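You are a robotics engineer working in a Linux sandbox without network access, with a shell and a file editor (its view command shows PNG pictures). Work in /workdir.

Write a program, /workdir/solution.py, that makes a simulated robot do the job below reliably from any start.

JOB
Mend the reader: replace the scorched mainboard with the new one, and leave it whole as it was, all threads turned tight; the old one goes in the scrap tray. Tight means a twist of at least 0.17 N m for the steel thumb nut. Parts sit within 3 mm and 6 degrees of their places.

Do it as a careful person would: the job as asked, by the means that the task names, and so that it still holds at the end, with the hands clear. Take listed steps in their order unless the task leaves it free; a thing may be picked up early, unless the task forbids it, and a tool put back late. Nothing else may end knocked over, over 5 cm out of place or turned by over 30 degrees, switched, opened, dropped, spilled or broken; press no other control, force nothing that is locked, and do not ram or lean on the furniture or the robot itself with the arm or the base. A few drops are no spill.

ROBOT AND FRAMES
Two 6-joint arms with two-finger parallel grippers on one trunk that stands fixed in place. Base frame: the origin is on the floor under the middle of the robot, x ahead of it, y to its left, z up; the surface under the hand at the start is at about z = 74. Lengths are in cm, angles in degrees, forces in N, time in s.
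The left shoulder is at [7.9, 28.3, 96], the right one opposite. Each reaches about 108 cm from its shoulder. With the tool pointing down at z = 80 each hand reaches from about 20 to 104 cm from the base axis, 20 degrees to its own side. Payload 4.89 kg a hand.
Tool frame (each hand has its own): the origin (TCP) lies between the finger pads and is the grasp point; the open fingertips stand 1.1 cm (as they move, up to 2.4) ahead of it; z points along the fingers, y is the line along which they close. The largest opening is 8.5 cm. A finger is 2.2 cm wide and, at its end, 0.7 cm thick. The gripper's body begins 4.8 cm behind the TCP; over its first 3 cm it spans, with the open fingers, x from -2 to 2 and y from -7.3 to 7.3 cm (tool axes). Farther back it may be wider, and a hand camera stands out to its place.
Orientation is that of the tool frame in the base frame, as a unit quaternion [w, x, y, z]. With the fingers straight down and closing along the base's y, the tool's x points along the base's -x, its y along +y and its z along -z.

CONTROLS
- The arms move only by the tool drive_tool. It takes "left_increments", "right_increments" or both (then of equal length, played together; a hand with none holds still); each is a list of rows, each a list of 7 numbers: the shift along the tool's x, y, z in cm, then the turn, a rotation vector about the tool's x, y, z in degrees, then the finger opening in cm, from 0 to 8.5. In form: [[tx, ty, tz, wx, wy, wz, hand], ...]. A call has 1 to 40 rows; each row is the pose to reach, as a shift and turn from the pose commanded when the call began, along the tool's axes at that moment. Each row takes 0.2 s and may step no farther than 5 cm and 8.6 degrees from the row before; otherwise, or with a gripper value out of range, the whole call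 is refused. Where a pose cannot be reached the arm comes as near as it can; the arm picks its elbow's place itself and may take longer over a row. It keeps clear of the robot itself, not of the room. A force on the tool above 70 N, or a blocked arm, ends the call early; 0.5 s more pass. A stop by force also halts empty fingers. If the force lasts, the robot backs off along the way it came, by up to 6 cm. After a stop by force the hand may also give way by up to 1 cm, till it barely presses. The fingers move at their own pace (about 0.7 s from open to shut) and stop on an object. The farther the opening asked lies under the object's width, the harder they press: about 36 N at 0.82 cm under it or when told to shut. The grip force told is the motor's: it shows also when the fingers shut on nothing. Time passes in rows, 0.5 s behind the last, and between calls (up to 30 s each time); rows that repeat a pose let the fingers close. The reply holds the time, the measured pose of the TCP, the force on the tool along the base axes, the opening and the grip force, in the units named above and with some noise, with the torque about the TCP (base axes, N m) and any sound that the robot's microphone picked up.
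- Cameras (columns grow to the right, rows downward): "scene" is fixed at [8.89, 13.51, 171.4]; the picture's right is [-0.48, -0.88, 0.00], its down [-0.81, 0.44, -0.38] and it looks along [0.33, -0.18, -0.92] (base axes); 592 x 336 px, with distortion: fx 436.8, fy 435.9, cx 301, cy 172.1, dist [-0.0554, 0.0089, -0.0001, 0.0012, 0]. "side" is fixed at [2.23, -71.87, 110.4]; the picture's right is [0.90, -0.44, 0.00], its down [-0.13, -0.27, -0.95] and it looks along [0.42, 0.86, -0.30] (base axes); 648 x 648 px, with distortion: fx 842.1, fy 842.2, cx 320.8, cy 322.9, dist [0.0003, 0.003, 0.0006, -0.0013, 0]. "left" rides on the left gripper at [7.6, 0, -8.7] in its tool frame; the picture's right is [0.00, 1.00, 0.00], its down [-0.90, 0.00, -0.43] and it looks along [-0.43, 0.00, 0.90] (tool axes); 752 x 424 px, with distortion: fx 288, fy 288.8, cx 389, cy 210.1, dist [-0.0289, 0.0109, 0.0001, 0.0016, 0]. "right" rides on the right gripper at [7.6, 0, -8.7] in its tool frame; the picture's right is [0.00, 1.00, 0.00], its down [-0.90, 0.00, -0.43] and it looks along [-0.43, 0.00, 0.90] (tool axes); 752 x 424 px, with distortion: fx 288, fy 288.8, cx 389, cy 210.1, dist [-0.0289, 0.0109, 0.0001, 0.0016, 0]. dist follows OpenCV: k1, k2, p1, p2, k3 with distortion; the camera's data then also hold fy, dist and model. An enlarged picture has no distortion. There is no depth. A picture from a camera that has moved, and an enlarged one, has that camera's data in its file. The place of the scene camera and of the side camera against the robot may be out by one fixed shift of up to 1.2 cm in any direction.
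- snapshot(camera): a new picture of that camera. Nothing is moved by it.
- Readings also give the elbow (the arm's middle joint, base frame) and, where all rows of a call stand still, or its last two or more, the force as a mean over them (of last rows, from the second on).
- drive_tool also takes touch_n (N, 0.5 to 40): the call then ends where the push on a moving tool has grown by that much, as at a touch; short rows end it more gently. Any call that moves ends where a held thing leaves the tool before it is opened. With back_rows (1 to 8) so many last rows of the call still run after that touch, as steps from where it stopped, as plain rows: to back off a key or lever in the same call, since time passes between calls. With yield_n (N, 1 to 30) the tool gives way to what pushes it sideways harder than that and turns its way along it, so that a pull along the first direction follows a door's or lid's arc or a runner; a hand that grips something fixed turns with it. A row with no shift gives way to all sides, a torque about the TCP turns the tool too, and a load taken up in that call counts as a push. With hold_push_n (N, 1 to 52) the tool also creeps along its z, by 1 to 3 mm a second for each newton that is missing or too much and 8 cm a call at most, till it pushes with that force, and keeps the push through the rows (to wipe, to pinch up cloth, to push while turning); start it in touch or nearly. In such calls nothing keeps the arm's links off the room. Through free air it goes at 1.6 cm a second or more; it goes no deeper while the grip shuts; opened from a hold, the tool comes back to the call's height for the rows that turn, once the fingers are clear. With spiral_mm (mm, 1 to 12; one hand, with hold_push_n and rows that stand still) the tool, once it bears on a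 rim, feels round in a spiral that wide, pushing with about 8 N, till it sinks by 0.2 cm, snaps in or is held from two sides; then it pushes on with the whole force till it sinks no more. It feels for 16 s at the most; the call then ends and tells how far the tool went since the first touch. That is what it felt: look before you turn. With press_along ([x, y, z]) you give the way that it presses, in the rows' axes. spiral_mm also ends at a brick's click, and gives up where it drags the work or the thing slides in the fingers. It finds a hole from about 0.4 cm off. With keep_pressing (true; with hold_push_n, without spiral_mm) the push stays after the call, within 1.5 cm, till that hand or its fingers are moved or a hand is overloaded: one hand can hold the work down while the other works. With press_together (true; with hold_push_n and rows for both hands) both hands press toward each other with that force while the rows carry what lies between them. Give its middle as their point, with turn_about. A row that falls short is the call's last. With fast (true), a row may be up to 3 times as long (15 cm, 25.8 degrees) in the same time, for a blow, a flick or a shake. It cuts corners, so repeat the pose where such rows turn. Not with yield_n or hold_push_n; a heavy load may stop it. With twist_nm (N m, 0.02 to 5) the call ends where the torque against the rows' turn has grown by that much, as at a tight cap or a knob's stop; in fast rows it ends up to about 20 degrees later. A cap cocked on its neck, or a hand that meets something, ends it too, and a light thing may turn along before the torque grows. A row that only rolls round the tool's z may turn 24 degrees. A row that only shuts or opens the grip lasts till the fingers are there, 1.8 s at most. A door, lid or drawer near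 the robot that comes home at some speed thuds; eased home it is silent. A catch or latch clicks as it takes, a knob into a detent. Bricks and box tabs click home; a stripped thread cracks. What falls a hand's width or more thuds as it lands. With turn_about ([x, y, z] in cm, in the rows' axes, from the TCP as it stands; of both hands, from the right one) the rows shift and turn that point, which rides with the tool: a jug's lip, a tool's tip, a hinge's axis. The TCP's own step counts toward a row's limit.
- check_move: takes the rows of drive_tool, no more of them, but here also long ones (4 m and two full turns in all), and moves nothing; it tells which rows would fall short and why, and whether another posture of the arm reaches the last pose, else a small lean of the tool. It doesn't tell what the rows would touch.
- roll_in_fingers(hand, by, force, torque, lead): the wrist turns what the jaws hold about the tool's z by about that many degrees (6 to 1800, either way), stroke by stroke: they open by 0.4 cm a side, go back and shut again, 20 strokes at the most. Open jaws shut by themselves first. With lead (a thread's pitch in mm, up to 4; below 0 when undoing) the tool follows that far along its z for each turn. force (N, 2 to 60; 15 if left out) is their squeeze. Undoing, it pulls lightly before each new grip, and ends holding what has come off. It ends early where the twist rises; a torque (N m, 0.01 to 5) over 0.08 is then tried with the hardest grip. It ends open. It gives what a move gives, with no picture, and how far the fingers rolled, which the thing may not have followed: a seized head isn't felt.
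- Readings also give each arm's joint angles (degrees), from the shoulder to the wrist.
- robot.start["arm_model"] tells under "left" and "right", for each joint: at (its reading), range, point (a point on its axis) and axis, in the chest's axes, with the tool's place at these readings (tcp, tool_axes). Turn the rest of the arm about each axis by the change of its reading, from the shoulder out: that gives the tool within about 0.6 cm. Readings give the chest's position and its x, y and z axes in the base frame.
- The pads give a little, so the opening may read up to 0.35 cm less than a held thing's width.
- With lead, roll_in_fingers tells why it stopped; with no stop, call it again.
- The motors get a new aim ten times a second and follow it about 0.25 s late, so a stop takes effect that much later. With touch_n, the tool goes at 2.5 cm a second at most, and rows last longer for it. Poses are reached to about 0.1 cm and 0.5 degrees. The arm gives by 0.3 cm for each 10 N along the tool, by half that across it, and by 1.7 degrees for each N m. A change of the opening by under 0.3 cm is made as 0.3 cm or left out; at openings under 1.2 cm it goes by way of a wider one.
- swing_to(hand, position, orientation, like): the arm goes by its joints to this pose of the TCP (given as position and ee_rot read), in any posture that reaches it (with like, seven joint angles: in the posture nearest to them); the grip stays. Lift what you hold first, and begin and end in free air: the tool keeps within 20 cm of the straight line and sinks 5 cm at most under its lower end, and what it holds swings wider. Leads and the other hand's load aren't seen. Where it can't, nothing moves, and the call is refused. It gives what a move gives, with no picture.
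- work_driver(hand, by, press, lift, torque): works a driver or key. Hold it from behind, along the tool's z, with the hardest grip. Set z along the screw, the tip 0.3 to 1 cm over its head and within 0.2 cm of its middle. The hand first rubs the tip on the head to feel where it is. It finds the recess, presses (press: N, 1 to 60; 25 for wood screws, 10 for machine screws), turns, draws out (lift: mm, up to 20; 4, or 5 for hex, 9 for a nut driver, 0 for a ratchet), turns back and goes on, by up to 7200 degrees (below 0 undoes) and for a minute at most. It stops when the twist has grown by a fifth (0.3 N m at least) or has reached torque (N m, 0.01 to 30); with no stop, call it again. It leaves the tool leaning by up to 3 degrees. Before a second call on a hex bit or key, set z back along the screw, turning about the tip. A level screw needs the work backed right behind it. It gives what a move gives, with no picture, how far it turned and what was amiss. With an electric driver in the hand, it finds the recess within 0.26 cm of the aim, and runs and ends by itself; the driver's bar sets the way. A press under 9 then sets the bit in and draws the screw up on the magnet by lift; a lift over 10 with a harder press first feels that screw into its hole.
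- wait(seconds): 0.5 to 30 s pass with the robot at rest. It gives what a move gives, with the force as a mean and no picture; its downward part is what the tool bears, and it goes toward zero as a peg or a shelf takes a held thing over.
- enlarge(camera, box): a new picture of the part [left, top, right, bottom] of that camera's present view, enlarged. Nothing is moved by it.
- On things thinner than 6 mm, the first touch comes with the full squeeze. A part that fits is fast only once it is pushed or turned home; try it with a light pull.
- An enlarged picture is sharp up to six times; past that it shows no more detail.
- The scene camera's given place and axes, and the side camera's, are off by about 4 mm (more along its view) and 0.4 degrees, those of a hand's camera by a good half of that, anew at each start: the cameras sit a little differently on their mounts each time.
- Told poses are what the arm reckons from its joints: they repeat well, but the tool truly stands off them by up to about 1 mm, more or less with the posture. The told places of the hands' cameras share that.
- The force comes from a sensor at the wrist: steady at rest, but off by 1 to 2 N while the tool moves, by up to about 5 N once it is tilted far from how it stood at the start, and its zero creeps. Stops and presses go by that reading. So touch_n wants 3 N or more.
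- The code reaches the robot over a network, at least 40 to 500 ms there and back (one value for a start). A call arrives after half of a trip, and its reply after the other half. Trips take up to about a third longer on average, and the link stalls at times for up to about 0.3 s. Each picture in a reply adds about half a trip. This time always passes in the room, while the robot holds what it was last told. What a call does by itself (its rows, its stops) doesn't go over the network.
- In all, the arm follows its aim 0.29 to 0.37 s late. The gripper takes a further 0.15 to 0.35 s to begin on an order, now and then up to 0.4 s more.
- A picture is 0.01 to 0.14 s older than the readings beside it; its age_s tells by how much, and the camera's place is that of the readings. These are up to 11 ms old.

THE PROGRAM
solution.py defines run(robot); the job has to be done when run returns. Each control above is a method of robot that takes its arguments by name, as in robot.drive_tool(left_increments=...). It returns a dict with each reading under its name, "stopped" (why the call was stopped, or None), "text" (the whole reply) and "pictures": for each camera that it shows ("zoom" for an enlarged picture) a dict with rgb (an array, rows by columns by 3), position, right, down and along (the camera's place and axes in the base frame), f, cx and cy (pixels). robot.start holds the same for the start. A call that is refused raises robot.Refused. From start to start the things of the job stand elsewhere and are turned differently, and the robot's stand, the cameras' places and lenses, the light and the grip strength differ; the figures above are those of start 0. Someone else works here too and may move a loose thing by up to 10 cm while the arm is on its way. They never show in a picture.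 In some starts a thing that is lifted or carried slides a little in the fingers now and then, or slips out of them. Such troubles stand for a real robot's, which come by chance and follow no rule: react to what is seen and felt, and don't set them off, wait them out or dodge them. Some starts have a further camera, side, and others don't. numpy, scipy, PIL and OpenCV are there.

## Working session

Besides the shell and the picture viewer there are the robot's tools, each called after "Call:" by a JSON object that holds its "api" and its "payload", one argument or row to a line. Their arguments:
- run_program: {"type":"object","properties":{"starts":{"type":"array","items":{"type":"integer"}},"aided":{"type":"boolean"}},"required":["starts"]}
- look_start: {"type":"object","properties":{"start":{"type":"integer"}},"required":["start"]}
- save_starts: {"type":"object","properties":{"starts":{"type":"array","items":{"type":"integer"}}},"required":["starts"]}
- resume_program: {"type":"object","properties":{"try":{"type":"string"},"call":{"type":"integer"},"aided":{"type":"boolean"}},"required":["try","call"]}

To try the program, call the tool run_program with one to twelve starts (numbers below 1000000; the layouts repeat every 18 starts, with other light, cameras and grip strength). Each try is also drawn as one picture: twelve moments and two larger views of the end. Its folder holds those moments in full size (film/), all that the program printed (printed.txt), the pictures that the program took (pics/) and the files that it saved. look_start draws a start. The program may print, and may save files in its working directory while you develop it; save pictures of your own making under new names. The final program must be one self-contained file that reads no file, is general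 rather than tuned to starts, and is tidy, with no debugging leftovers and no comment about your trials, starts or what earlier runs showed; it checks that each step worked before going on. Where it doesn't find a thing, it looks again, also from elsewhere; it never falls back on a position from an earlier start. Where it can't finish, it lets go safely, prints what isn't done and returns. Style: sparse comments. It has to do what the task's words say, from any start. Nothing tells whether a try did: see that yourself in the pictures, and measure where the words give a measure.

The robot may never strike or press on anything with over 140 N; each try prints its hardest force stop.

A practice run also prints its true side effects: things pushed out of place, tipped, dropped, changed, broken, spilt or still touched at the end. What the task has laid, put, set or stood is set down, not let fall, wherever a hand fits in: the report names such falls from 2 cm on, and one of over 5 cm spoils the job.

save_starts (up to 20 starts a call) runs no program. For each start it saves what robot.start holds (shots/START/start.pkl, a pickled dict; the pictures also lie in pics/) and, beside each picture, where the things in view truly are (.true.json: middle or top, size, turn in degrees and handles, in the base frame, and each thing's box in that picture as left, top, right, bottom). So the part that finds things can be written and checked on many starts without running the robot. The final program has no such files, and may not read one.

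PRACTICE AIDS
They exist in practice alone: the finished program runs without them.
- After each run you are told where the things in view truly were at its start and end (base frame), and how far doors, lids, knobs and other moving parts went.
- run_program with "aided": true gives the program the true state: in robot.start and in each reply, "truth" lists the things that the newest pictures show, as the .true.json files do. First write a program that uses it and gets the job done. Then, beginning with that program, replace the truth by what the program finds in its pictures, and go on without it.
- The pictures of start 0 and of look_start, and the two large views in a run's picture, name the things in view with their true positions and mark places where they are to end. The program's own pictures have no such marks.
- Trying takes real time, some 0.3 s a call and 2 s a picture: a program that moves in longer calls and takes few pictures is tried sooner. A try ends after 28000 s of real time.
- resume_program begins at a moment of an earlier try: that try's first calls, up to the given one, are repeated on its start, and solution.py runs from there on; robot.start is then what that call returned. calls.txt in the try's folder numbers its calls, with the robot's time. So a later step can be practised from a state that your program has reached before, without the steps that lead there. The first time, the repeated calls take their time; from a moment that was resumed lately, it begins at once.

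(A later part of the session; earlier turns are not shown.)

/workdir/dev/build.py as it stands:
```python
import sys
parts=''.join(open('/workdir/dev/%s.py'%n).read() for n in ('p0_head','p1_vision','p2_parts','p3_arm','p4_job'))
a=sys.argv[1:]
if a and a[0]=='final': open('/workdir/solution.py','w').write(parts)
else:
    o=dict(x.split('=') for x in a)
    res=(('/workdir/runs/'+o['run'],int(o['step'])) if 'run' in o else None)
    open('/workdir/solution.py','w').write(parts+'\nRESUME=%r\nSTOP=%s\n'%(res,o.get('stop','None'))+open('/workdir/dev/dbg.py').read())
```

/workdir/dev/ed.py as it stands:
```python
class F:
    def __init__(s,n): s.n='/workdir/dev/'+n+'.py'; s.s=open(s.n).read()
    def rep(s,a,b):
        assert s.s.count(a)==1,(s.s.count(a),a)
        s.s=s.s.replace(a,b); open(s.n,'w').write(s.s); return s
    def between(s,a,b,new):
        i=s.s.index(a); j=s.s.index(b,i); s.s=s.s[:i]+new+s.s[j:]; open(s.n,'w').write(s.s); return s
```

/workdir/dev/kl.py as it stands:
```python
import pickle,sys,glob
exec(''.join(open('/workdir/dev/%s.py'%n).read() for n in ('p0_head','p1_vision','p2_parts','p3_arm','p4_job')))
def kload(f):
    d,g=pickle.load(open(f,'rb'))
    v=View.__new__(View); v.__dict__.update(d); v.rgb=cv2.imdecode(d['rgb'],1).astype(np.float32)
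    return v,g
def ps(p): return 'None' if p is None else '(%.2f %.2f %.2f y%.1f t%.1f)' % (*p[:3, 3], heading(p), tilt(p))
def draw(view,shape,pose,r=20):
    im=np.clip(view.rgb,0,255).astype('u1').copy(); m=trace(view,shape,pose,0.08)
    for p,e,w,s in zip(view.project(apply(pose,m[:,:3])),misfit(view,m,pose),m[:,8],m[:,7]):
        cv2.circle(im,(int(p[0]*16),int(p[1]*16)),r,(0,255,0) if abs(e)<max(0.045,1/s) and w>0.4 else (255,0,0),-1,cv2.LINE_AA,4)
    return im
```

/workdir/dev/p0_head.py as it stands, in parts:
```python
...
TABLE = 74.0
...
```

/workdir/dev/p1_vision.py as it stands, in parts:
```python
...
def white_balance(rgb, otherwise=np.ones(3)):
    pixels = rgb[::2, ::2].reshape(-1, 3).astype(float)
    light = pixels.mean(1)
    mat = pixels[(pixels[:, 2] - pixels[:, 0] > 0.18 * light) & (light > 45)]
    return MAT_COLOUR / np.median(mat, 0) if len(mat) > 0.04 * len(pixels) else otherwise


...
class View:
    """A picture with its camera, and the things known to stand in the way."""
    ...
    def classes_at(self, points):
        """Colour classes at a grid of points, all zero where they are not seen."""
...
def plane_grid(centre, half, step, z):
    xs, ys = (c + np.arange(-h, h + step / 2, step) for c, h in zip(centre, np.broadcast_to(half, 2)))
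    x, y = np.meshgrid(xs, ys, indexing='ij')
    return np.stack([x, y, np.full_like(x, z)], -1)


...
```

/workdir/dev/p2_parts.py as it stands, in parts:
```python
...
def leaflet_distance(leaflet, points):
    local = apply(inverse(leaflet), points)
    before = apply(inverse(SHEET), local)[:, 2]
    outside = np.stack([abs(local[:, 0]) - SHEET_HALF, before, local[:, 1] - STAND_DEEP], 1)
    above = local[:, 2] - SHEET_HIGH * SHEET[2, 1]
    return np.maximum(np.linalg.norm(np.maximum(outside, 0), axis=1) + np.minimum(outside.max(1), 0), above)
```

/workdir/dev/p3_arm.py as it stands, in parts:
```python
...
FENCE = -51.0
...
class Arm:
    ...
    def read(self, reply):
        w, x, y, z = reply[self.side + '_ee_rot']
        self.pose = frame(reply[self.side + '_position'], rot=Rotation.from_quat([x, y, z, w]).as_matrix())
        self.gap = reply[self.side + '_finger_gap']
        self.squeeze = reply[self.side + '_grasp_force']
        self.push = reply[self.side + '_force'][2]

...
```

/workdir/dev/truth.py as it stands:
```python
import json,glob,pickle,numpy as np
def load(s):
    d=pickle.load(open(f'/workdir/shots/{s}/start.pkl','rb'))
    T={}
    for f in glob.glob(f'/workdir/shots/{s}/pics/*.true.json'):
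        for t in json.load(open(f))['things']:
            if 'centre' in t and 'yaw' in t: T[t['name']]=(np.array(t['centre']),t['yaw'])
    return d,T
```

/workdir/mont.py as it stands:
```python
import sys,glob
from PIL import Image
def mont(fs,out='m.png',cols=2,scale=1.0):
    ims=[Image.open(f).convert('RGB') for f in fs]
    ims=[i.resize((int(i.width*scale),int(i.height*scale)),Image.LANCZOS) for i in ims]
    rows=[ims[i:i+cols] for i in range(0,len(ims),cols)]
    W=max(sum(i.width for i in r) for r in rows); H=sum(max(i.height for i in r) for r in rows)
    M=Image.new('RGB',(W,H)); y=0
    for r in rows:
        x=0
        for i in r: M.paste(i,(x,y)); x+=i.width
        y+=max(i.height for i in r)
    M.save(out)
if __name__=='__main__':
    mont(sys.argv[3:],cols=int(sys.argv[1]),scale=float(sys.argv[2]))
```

View /workdir/runs/015_start1/film.png

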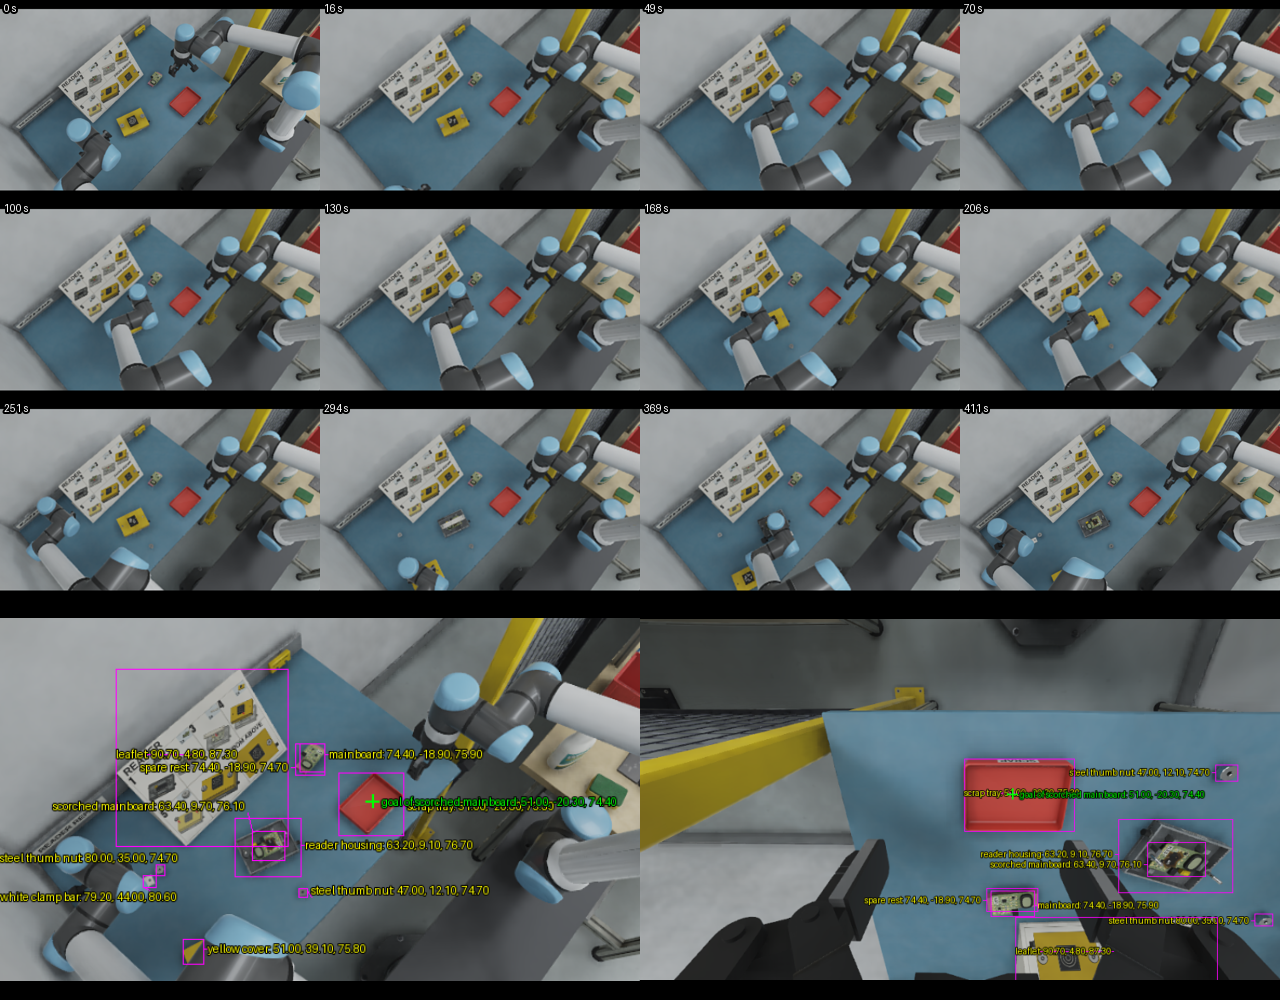

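```bash
cd /workdir/runs/015_start1 && ls pics | tr '\n' ' ' | cut -c1-900; cd pics; python /workdir/mont.py 2 0.8 098_left.png 123_left.png 128_left.png 148_left.png ../free.png 00[345]_left.png && mv m.png /workdir/m.png
```

```text
000_left.json 000_left.png 000_right.json 000_right.png 000_scene.json 000_scene.png 000_side.json 000_side.png 004_scene.json 004_scene.png 005_left.json 005_left.png 006_right.json 006_right.png 010_zoom.json 010_zoom.png 013_zoom.json 013_zoom.png 016_zoom.json 016_zoom.png 018_zoom.json 018_zoom.png 021_zoom.json 021_zoom.png 022_zoom.json 022_zoom.png 024_zoom.json 024_zoom.png 058_zoom.json 058_zoom.png 059_left.json 059_left.png 069_zoom.json 069_zoom.png 070_zoom.json 070_zoom.png 072_zoom.json 072_zoom.png 103_zoom.json 103_zoom.png 104_left.json 104_left.png 114_zoom.json 114_zoom.png 116_zoom.json 116_zoom.png 124_zoom.json 124_zoom.png 125_left.json 125_left.png 129_zoom.json 129_zoom.png 130_left.json 130_left.png 140_zoom.json 140_zoom.png 141_zoom.json 141_zoom.png 144_zoom.json 144_zoom.png 152_zoom.json 152_zoom.png 153_left.json 153_left.png 157_zoom.json 157_zoom.png 1Traceback (most recent call last):
  File "/workdir/mont.py", line 15, in <module>
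    mont(sys.argv[3:],cols=int(sys.argv[1]),scale=float(sys.argv[2]))
    ~~~~^^^^^^^^^^^^^^^^^^^^^^^^^^^^^^^^^^^^^^^^^^^^^^^^^^^^^^^^^^^^^
  File "/workdir/mont.py", line 4, in mont
    ims=[Image.open(f).convert('RGB') for f in fs]
         ~~~~~~~~~~^^^
    fp = builtins.open(filename, "rb")
FileNotFoundError: [Errno 2] No such file or directory: '098_left.png'
```

View /workdir/m.png

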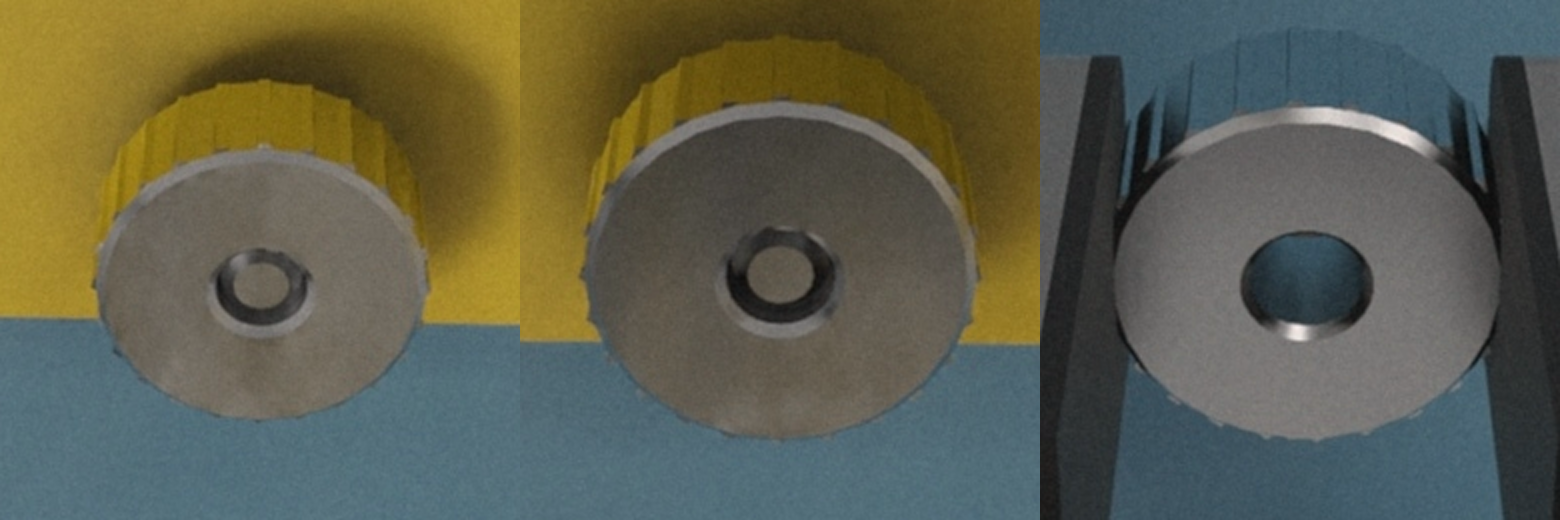

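```bash
cd /workdir/runs/015_start1/pics; ls *_left.png | tr '\n' ' '; python /workdir/mont.py 2 0.8 125_left.png 153_left.png $(ls *_left.png | tail -2) 005_left.png ../free.png && mv m.png /workdir/m.png
```

```text
000_left.png 005_left.png 059_left.png 104_left.png 125_left.png 130_left.png 153_left.png 158_left.png 180_left.png 
```

View /workdir/m.png

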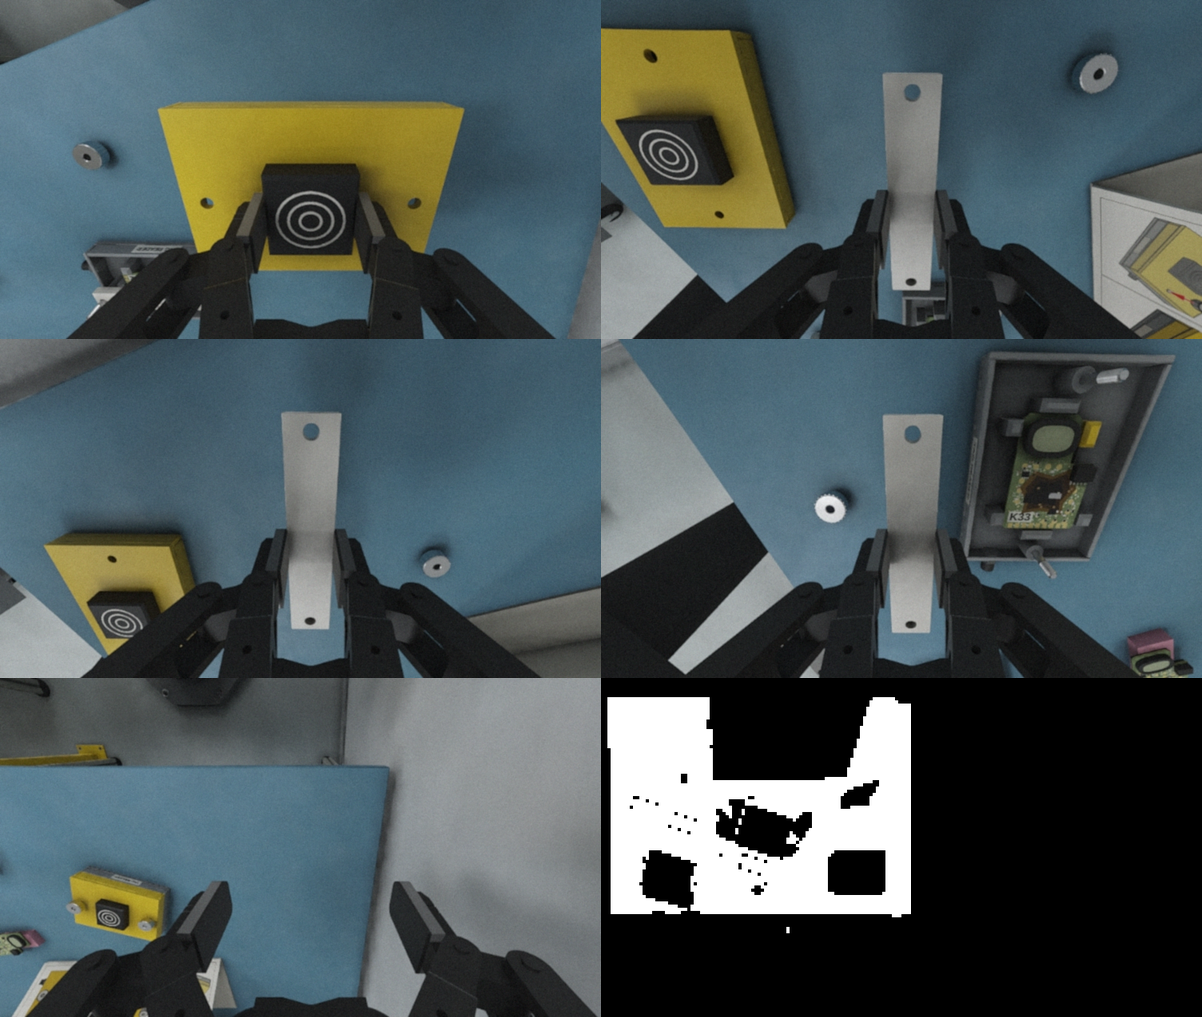

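```bash
cd /workdir/dev && cat > t6.py <<'E'
exec(open('kl.py').read())
from truth import load
ims=[]
for st in range(18):
    d,T=load(st)
    cells=plane_grid((68,5),(60,85),1.0,TABLE); out=[]
    tot=np.zeros(cells.shape[:2])
    for cam in ('scene','left','right'):
        p=d['pictures'][cam]; v=View(p,white_balance(p['rgb']))
        c=v.classes_at(cells); m=(c['mat']>0.5)
        m=cv2.morphologyEx(m.astype('u1'),cv2.MORPH_OPEN,np.ones((5,5),'u1'))>0
        tot+=m
        if m.any():
            pts=cells[m]; out.append('%s x %.0f..%.0f y %.0f..%.0f'%(cam,pts[:,0].min(),pts[:,0].max(),pts[:,1].min(),pts[:,1].max()))
    print(st,*out,'L',d['left_position'],'R',d['right_position'],'reader',np.round(T['yellow cover'][0][:2]),sep=' | ')
    ims.append((tot[::-1,::-1]*80).astype('u1'))
cv2.imwrite('/workdir/m.png',np.vstack([np.hstack(ims[i:i+6]) for i in range(0,18,6)]))
E
python t6.py
```

```text
0 | scene x 12..94 y -78..56 | left x 31..92 y -38..58 | right x 41..92 y -48..44 | L | [44.73, 33.84, 99.61] | R | [55.63, -6.7, 105.6] | reader | [40. 15.]
1 | scene x 8..106 y -80..58 | left x 44..107 y -39..57 | right x 46..107 y -48..28 | L | [57.72, 31.73, 100.36] | R | [59.54, -22.58, 98.8] | reader | [64. 10.]
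2 | scene x 8..90 y -48..90 | left x 24..91 y -31..57 | right x 32..91 y -48..57 | L | [37.05, 42.12, 106.46] | R | [47.24, 4.48, 106.3] | reader | [37. 20.]
3 | scene x 8..104 y -77..81 | left x 51..92 y -7..58 | right x 56..91 y -48..15 | L | [66.51, 33.84, 107.3] | R | [69.88, -24.36, 102.0] | reader | [45.  7.]
4 | scene x 8..101 y -65..83 | left x 45..92 y -11..57 | right x 40..92 y -48..57 | L | [58.8, 36.34, 101.65] | R | [55.47, -8.04, 108.62] | reader | [42. 11.]
5 | scene x 15..90 y -47..62 | left x 45..92 y -7..58 | right x 46..92 y -48..28 | L | [60.05, 39.2, 104.57] | R | [59.21, -11.53, 99.35] | reader | [39.  9.]
6 | scene x 48..117 y -47..59 | left x 48..113 y -48..57 | right x 48..114 y -49..57 | L | [49.37, 35.81, 103.69] | R | [55.77, -5.34, 102.41] | reader | [64. 21.]
7 | scene x 22..112 y -61..49 | left x 57..112 y -20..57 | right x 44..112 y -48..58 | L | [71.14, 32.08, 102.0] | R | [53.05, -18.24, 107.47] | reader | [67. 10.]
8 | scene x 44..112 y -47..90 | left x 50..113 y -15..58 | right x 49..112 y -48..38 | L | [63.05, 38.65, 98.4] | R | [62.4, -21.72, 98.69] | reader | [67. 13.]
9 | scene x 40..111 y -53..57 | left x 48..111 y -46..57 | right x 44..112 y -48..52 | L | [62.8, 30.05, 102.64] | R | [55.15, -9.98, 104.46] | reader | [61. 14.]
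10 | scene x 43..115 y -48..75 | left x 44..112 y -47..57 | right x 44..109 y -48..39 | L | [57.68, 28.18, 104.87] | R | [54.24, -14.1, 98.91] | reader | [66. 15.]
11 | scene x 8..119 y -76..58 | left x 63..127 y -47..58 | right x 64..125 y -48..26 | L | [57.85, 18.2, 106.15] | R | [66.46, -30.44, 101.1] | reader | [78.  2.]
12 | scene x 8..120 y -47..58 | left x 42..102 y -19..57 | right x 51..101 y -48..31 | L | [56.39, 43.61, 104.37] | R | [65.26, -20.3, 104.56] | reader | [52. 13.]
13 | scene x 24..101 y -47..76 | left x 34..92 y -14..58 | right x 41..93 y -49..50 | L | [47.26, 44.13, 100.97] | R | [55.17, -9.87, 104.93] | reader | [40. 16.]
14 | scene x 39..107 y -61..58 | left x 41..107 y -30..58 | right x 49..107 y -48..44 | L | [55.87, 33.65, 105.4] | R | [62.44, -17.37, 101.19] | reader | [63. 15.]
15 | scene x 64..128 y -53..55 | left x 64..128 y -49..58 | right x 63..128 y -48..45 | L | [63.59, 20.4, 104.46] | R | [65.54, -27.67, 103.12] | reader | [87.  1.]
16 | scene x 8..107 y -64..89 | left x 37..92 y -22..57 | right x 41..92 y -48..58 | L | [51.84, 38.58, 107.55] | R | [55.45, -8.31, 105.35] | reader | [50. 12.]
17 | scene x 29..117 y -49..58 | left x 49..117 y -13..57 | right x 49..112 y -48..56 | L | [62.96, 41.46, 102.87] | R | [53.31, -17.35, 103.77] | reader | [71. 18.]
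```

View /workdir/m.png

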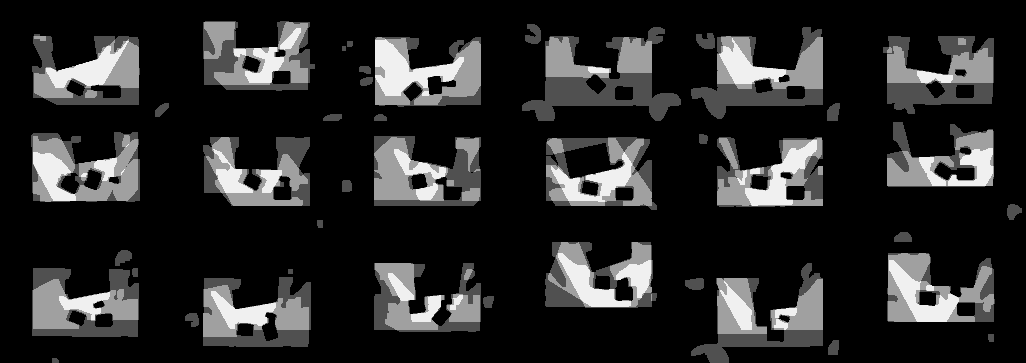

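```bash
cd /workdir/dev && sed -n 52,84p ../runs/015_start1/log.txt | cut -c1-170; python - <<'E'
from ed import F
F('p3_arm').rep("FENCE = -51.0","FENCE, WALL = -51.0, 58.0")\
 .rep("(42.0, 46.0, 102.0)","(40.0, 40.0, 102.0)")\
 .rep("the leaflet or the fence.","the leaflet, the fence or the wall.")\
 .rep("""        return float((np.minimum(leaflet_distance(self.leaflet, points), points[:, 1] - FENCE) - radii).min())
""","""        gaps = np.min([leaflet_distance(self.leaflet, points), points[:, 1] - FENCE, WALL - points[:, 1]], 0)
        return float((gaps - radii).min())
""")
F('p4_job').rep("""        self.free = np.where(classes['seen'] > 0, classes['mat'] > 0.5, self.free)
""","""        seen = cv2.erode(classes['seen'], np.ones((3, 3), np.uint8)) > 0
        self.free = np.where(seen, classes['mat'] > 0.5, self.free)
""")
E
python mock.py $(seq 0 17)
```

```text
[  18   44.0]     l 4  [61.39  3.81 82.68] w-85 t0.5 gap 3.52 0.1 F [-0.1, 0.1, 0.4] T [-0.02, 0.0, 0.0]  
[  18   44.0] measure left first thumb nut 
[  19   44.0]       refine level 0.3 (61.42 3.92 78.00 y71.5 t0.0) 0.81
[  19   44.0]       refine loose 0.3 (61.44 4.00 78.10 y71.7 t1.1) 0.79
[  19   44.0]    -> first thumb nut (61.42 3.92 78.00 y71.5 t0.0) from (61.42 3.89 78.00 y71.5 t0.0)
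[  20   45.9]     l 2  [61.41  3.96 82.69] w-86 t0.2 gap 3.52 0.0 F [0.0, 0.0, 0.3] T [0.0, 0.0, 0.0]  
[  21   48.7]     l 9 {'touch_n': 5} [61.44  3.96 80.79] w-86 t0.1 gap 3.52 0.0 F [0.1, 0.1, 0.6] T [-0.01, 0.03, -0.02]  
[  21   48.7] unscrew left first thumb nut
[  22   52.5]     l 7  [61.45  3.97 80.79] w-160 t0.0 gap 2.33 41.0 F [0.5, -0.2, 0.4] T [0.01, -0.08, -0.03]  
[  24   56.2]     l 1  [61.45  3.94 80.79] w-140 t0.1 gap 2.33 40.8 F [-0.7, 0.2, 2.9] T [-0.01, -0.02, -0.01]  
[  24   56.2]     l 8 {'hold_push_n': 12} [61.45  3.94 80.79] w-140 t0.1 gap 2.33 40.8 F [-0.7, 0.2, 2.9] T [-0.01, -0.02, -0.01]  
[  25   59.9]     l 4  [61.44  3.98 80.66] w-160 t0.4 gap 2.4 41.3 F [0.1, -0.1, -0.4] T [0.03, 0.05, -0.03]  
[  26   63.7]     l 14  [61.43  4.02 80.75] w160 t0.3 gap 2.4 40.8 F [-1.7, 2.1, 0.7] T [0.0, 0.01, -0.04]  
[  27   69.8]     l 17  [61.51  3.94 80.82] w-160 t0.4 gap 2.35 41.2 F [0.1, 0.1, -0.1] T [-0.03, 0.06, -0.02]  
[  28   73.6]     l 14  [61.46  3.93 80.92] w160 t0.1 gap 2.35 41.2 F [0.0, -0.1, -0.1] T [0.04, 0.0, -0.02]  
[  29   80.0]     l 17  [61.48  3.96 81.02] w-160 t0.3 gap 2.33 40.5 F [-0.2, -0.1, 0.0] T [0.04, 0.0, -0.03]  
[  30   83.8]     l 14  [61.48  3.95 81.1 ] w160 t0.3 gap 2.33 41.1 F [-0.1, -0.4, 0.0] T [-0.03, -0.13, -0.03]  
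[  31   90.1]     l 17  [61.49  3.93 81.04] w-160 t0.3 gap 2.4 41.0 F [-0.1, -0.5, 0.1] T [0.09, -0.01, 0.01]  
[  32   93.8]     l 14  [61.48  3.93 81.12] w160 t0.2 gap 2.4 41.5 F [-0.2, -0.1, 0.7] T [0.05, -0.02, -0.04]  
[  33  100.1]     l 17  [61.48  3.93 81.14] w-160 t0.4 gap 2.35 41.6 F [-0.2, -0.3, -0.1] T [0.05, -0.03, -0.01]  
[  34  103.8]     l 14  [61.48  3.93 81.21] w160 t0.1 gap 2.35 40.9 F [-0.5, -0.3, 0.3] T [0.05, -0.05, -0.04]  
[  35  110.3]     l 17  [61.49  3.92 81.24] w-160 t0.3 gap 2.33 41.5 F [-0.2, -0.3, 3.1] T [0.07, 0.05, -0.02]  
[  36  114.1]     l 14  [61.47  3.93 81.33] w160 t0.2 gap 2.33 40.5 F [0.0, -0.4, 0.5] T [0.06, 0.0, -0.03]  
[  37  115.7]     l 6 {'touch_n': 3} [61.47  3.93 81.33] w160 t0.2 gap 2.33 40.5 F [-0.6, -0.1, -0.4] T [0.03, -0.02, -0.02] stopped in row 4 (left hand): the force on th
[  38  121.9]     l 17  [61.47  3.93 81.34] w-160 t0.4 gap 2.4 41.5 F [0.2, -0.4, 0.3] T [0.03, 0.04, 0.0]  
[  39  125.7]     l 14  [61.46  3.96 81.43] w160 t0.5 gap 2.4 41.3 F [-0.5, -0.1, 0.2] T [-0.02, -0.07, -0.01]  
[  40  127.8]     l 6 {'touch_n': 3} [61.44  3.96 81.86] w160 t0.5 gap 2.4 40.7 F [0.4, -0.2, -0.3] T [0.02, 0.05, 0.0]  
[  41  129.8]     l 5 {'touch_n': 7} [61.46  3.97 83.07] w160 t0.5 gap 2.4 40.9 F [0.1, 0.0, -0.8] T [-0.03, 0.03, -0.02]  
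[  42  133.5]     l 14  [47.81 16.04 83.07] w95 t0.4 gap 2.4 41.0 F [-0.1, -0.5, -0.5] T [0.06, -0.02, -0.02]  
[  42  133.5] gauge left
[  43  133.5]       refine held 0.3 (47.83 16.38 79.90 y78.8 t3.7) 0.88
[  43  133.5]       refine held 0.3 (47.78 16.01 80.28 y78.8 t0.2) 0.78
[  43  133.5]    -> hold change [-0.02  0.01 -0.02] [-0. -0.  0.]
0 clock 542 room 3.0 stretch 63.2 w 160 cpu 7 nut:l0 nut:l0 cov:l0 bar:l0 boa:r0 boa:r0 bar:l0 cov:l0 nut:l0 nut:l0 nut:l0 nut:l0
1 clock 545 room 3.3 stretch 69.3 w 160 cpu 7 nut:l0 nut:l0 cov:l0 bar:l0 boa:r0 boa:r0 bar:l0 cov:l0 nut:l0 nut:l0 nut:l0 nut:l0
2 clock 539 room 3.8 stretch 76.8 w 160 cpu 7 nut:l0 nut:l0 cov:l0 bar:l0 boa:r0 boa:r0 bar:l0 cov:l0 nut:l0 nut:l0 nut:l0 nut:l0
3 clock 545 room 1.7 stretch 77.3 w 160 cpu 7 nut:l0 nut:l0 cov:l0 bar:l0 boa:r0 boa:r0 bar:l0 cov:l0 nut:l0 nut:l0 nut:l0 nut:l0
4 clock 523 room 3.4 stretch 60.3 w 160 cpu 7 nut:l0 nut:l0 cov:l0 bar:l0 boa:r0 boa:r0 bar:l0 cov:l0 nut:l0 nut:l0 nut:l0 nut:l0
5 clock 538 room 3.0 stretch 56.4 w 160 cpu 7 nut:l0 nut:l0 cov:l0 bar:l0 boa:r0 boa:r0 bar:l0 cov:l0 nut:l0 nut:l0 nut:l0 nut:l0
6 clock 538 room 2.1 stretch 77.4 w 160 cpu 7 nut:l0 nut:l0 cov:l0 bar:l0 boa:r0 boa:r0 bar:l0 cov:l0 nut:l0 nut:l0 nut:l0 nut:l0
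7 clock 551 room 2.9 stretch 72.1 w 160 cpu 7 nut:l0 nut:l0 cov:l0 bar:l0 boa:r0 boa:r0 bar:l0 cov:l0 nut:l0 nut:l0 nut:l0 nut:l0
8 clock 540 room 3.4 stretch 74.8 w 160 cpu 7 nut:l0 nut:l0 cov:l0 bar:l0 boa:r0 boa:r0 bar:l0 cov:l0 nut:l0 nut:l0 nut:l0 nut:l0
9 clock 554 room 2.8 stretch 73.0 w 161 cpu 7 nut:l0 nut:l0 cov:l0 bar:l0 boa:r0 boa:r0 bar:l0 cov:l0 nut:l0 nut:l0 nut:l0 nut:l0
Trying again: the place for the cover is not free.
10 clock 540 room 3.6 stretch 74.3 w 160 cpu 7 nut:l0 nut:l0 cov:l0 bar:l0 boa:r0 boa:r0 bar:l0 cov:l0 nut:l0 nut:l0 nut:l0 nut:l0
11 clock 557 room 2.3 stretch 81.2 w 160 cpu 7 nut:l0 nut:l0 cov:l0 bar:l0 boa:r0 boa:r16 bar:l0 cov:l0 nut:l0 nut:l0 nut:l0 nut:l0
12 clock 534 room 0.3 stretch 63.9 w 160 cpu 7 nut:l0 nut:l0 cov:l0 bar:l0 boa:r0 boa:r0 bar:l0 cov:l0 nut:l0 nut:l0 nut:l0 nut:l0
13 clock 539 room 1.0 stretch 69.9 w 160 cpu 7 nut:l0 nut:l0 cov:l0 bar:l0 boa:r0 boa:r0 bar:l0 cov:l0 nut:l0 nut:l0 nut:l0 nut:l0
14 clock 524 room 3.4 stretch 72.8 w 160 cpu 7 nut:l0 nut:l0 cov:l0 bar:l0 boa:r0 boa:r0 bar:l0 cov:l0 nut:l0 nut:l0 nut:l0 nut:l0
15 clock 559 room 3.5 stretch 81.2 w 160 cpu 6 nut:l0 nut:r0 cov:l0 bar:l0 boa:r0 boa:r0 bar:l0 cov:l0 nut:l0 nut:l0 nut:r0 nut:r0
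16 clock 537 room 2.9 stretch 74.6 w 160 cpu 6 nut:l0 nut:l0 cov:l0 bar:l0 boa:r0 boa:r0 bar:l0 cov:l0 nut:l0 nut:l0 nut:l0 nut:l0
17 clock 534 room 1.3 stretch 79.8 w 160 cpu 6 nut:l0 nut:l0 cov:l0 bar:l0 boa:r0 boa:r0 bar:l0 cov:l0 nut:l0 nut:l0 nut:l0 nut:l0
```

View /workdir/m.png

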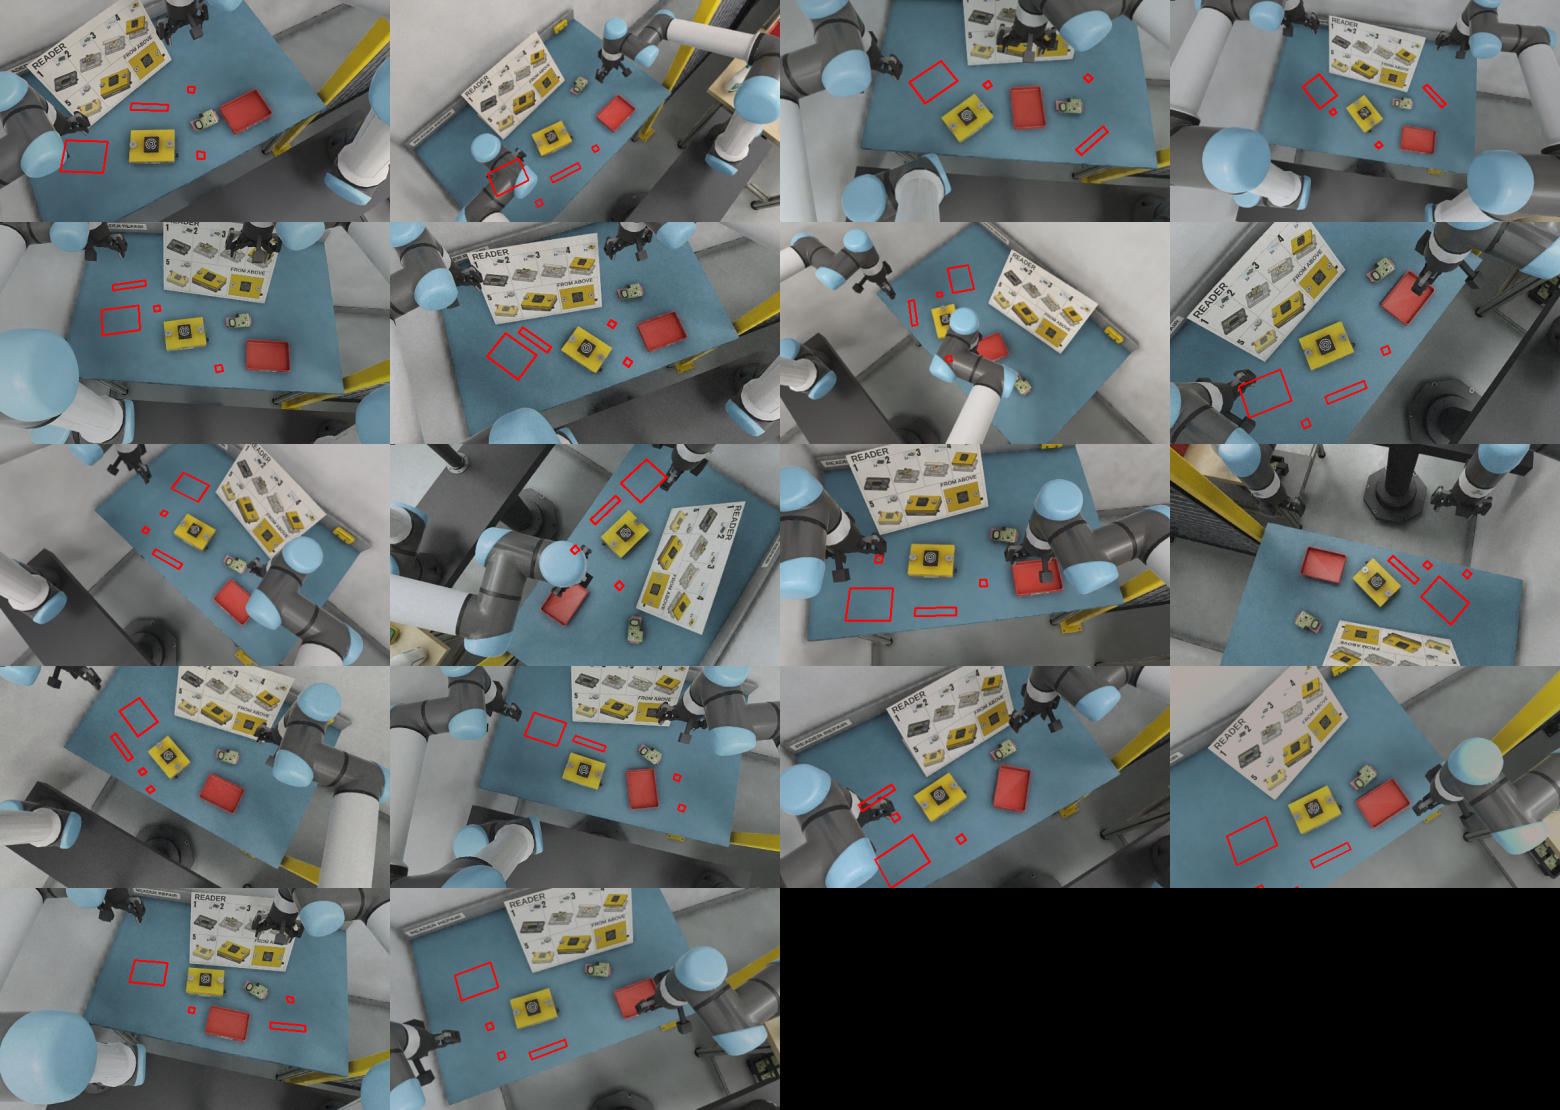

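```bash
cd /workdir/dev && python build.py run=015_start1 step=4; sed -n 105,112p ../runs/015_start1/calls.txt | cut -c1-150
```

```text
105 298.1 s drive_tool
106 300.9 s drive_tool
107 302.7 s drive_tool
108 304.4 s drive_tool
109 305.6 s wait
110 311.6 s drive_tool
111 311.9 s enlarge
112 312.3 s enlarge
```

Call:
{"api": "resume_program", "payload": {
  "try": "015_start1",
  "call": 109
}}

```text
start 1: the program ran to its end; ended at 1045 s after 296 calls; force stops 0; side effects: none; picture: runs/016_start1/film.png
truly, at the start (base frame, cm): reader housing middle [63.3, 9.2, 76.7], turned -109.0 degrees; mainboard middle [74.4, -18.9, 75.9], turned 8.0 degrees; yellow cover middle [63.5, 9.8, 77.8], turned -109.0 degrees; steel thumb nut middle [65.5, 15.5, 78.8], turned -109.0 degrees; steel thumb nut middle [61.5, 4.0, 78.8], turned -109.0 degrees; scrap tray top [51.0, -20.3, 74.4], turned -90.0 degrees; scrap tray middle [51.0, -20.3, 75.3], turned -90.0 degrees; spare rest middle [74.4, -18.9, 74.7], turned -82.0 degrees; leaflet middle [90.7, 4.8, 87.3], turned -88.0 degrees
truly, at the end (base frame, cm): reader housing middle [62.6, 8.6, 76.7], turned -109.0 degrees; mainboard middle [62.8, 9.2, 76.1], turned -19.0 degrees; white clamp bar middle [62.8, 9.2, 77.1], turned -109.0 degrees; yellow cover middle [62.7, 9.3, 77.8], turned -109.0 degrees; steel thumb nut middle [64.8, 15.0, 78.8], turned -143.0 degrees; steel thumb nut middle [60.8, 3.5, 78.8], turned -78.0 degrees; scorched mainboard middle [51.0, -20.3, 74.9], turned -91.0 degrees; scrap tray top [51.0, -20.3, 74.4], turned -90.0 degrees; scrap tray middle [51.0, -20.3, 75.3], turned -90.0 degrees; spare rest middle [74.4, -18.9, 74.7], turned -82.0 degrees
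truly, parts that move: spray bottle trigger turns from 0 (shut) to 20 (open) degrees: -0 at the start, -0 to -0 on the way, -0 at the end
step 4 take off the clamp bar call 1 clock 306.9
step 5 put the scorched board in the scrap tray call 19 clock 343.9
step 6 fit the new board call 51 clock 417.1
step 7 fit the clamp bar call 78 clock 483.1
Trying again: the clamp bar is no longer where it was.
step 8 fit the cover call 123 clock 579.4
step 9 screw the first thumb nut tight call 143 clock 626.9
step 10 screw the second thumb nut tight call 205 clock 803.7
Trying again: the second thumb nut did not go down into its place.
The reader is mended: new board in, both nuts tight, the old board in the scrap tray.
calls 296 clock 1044.5 cpu 11
```

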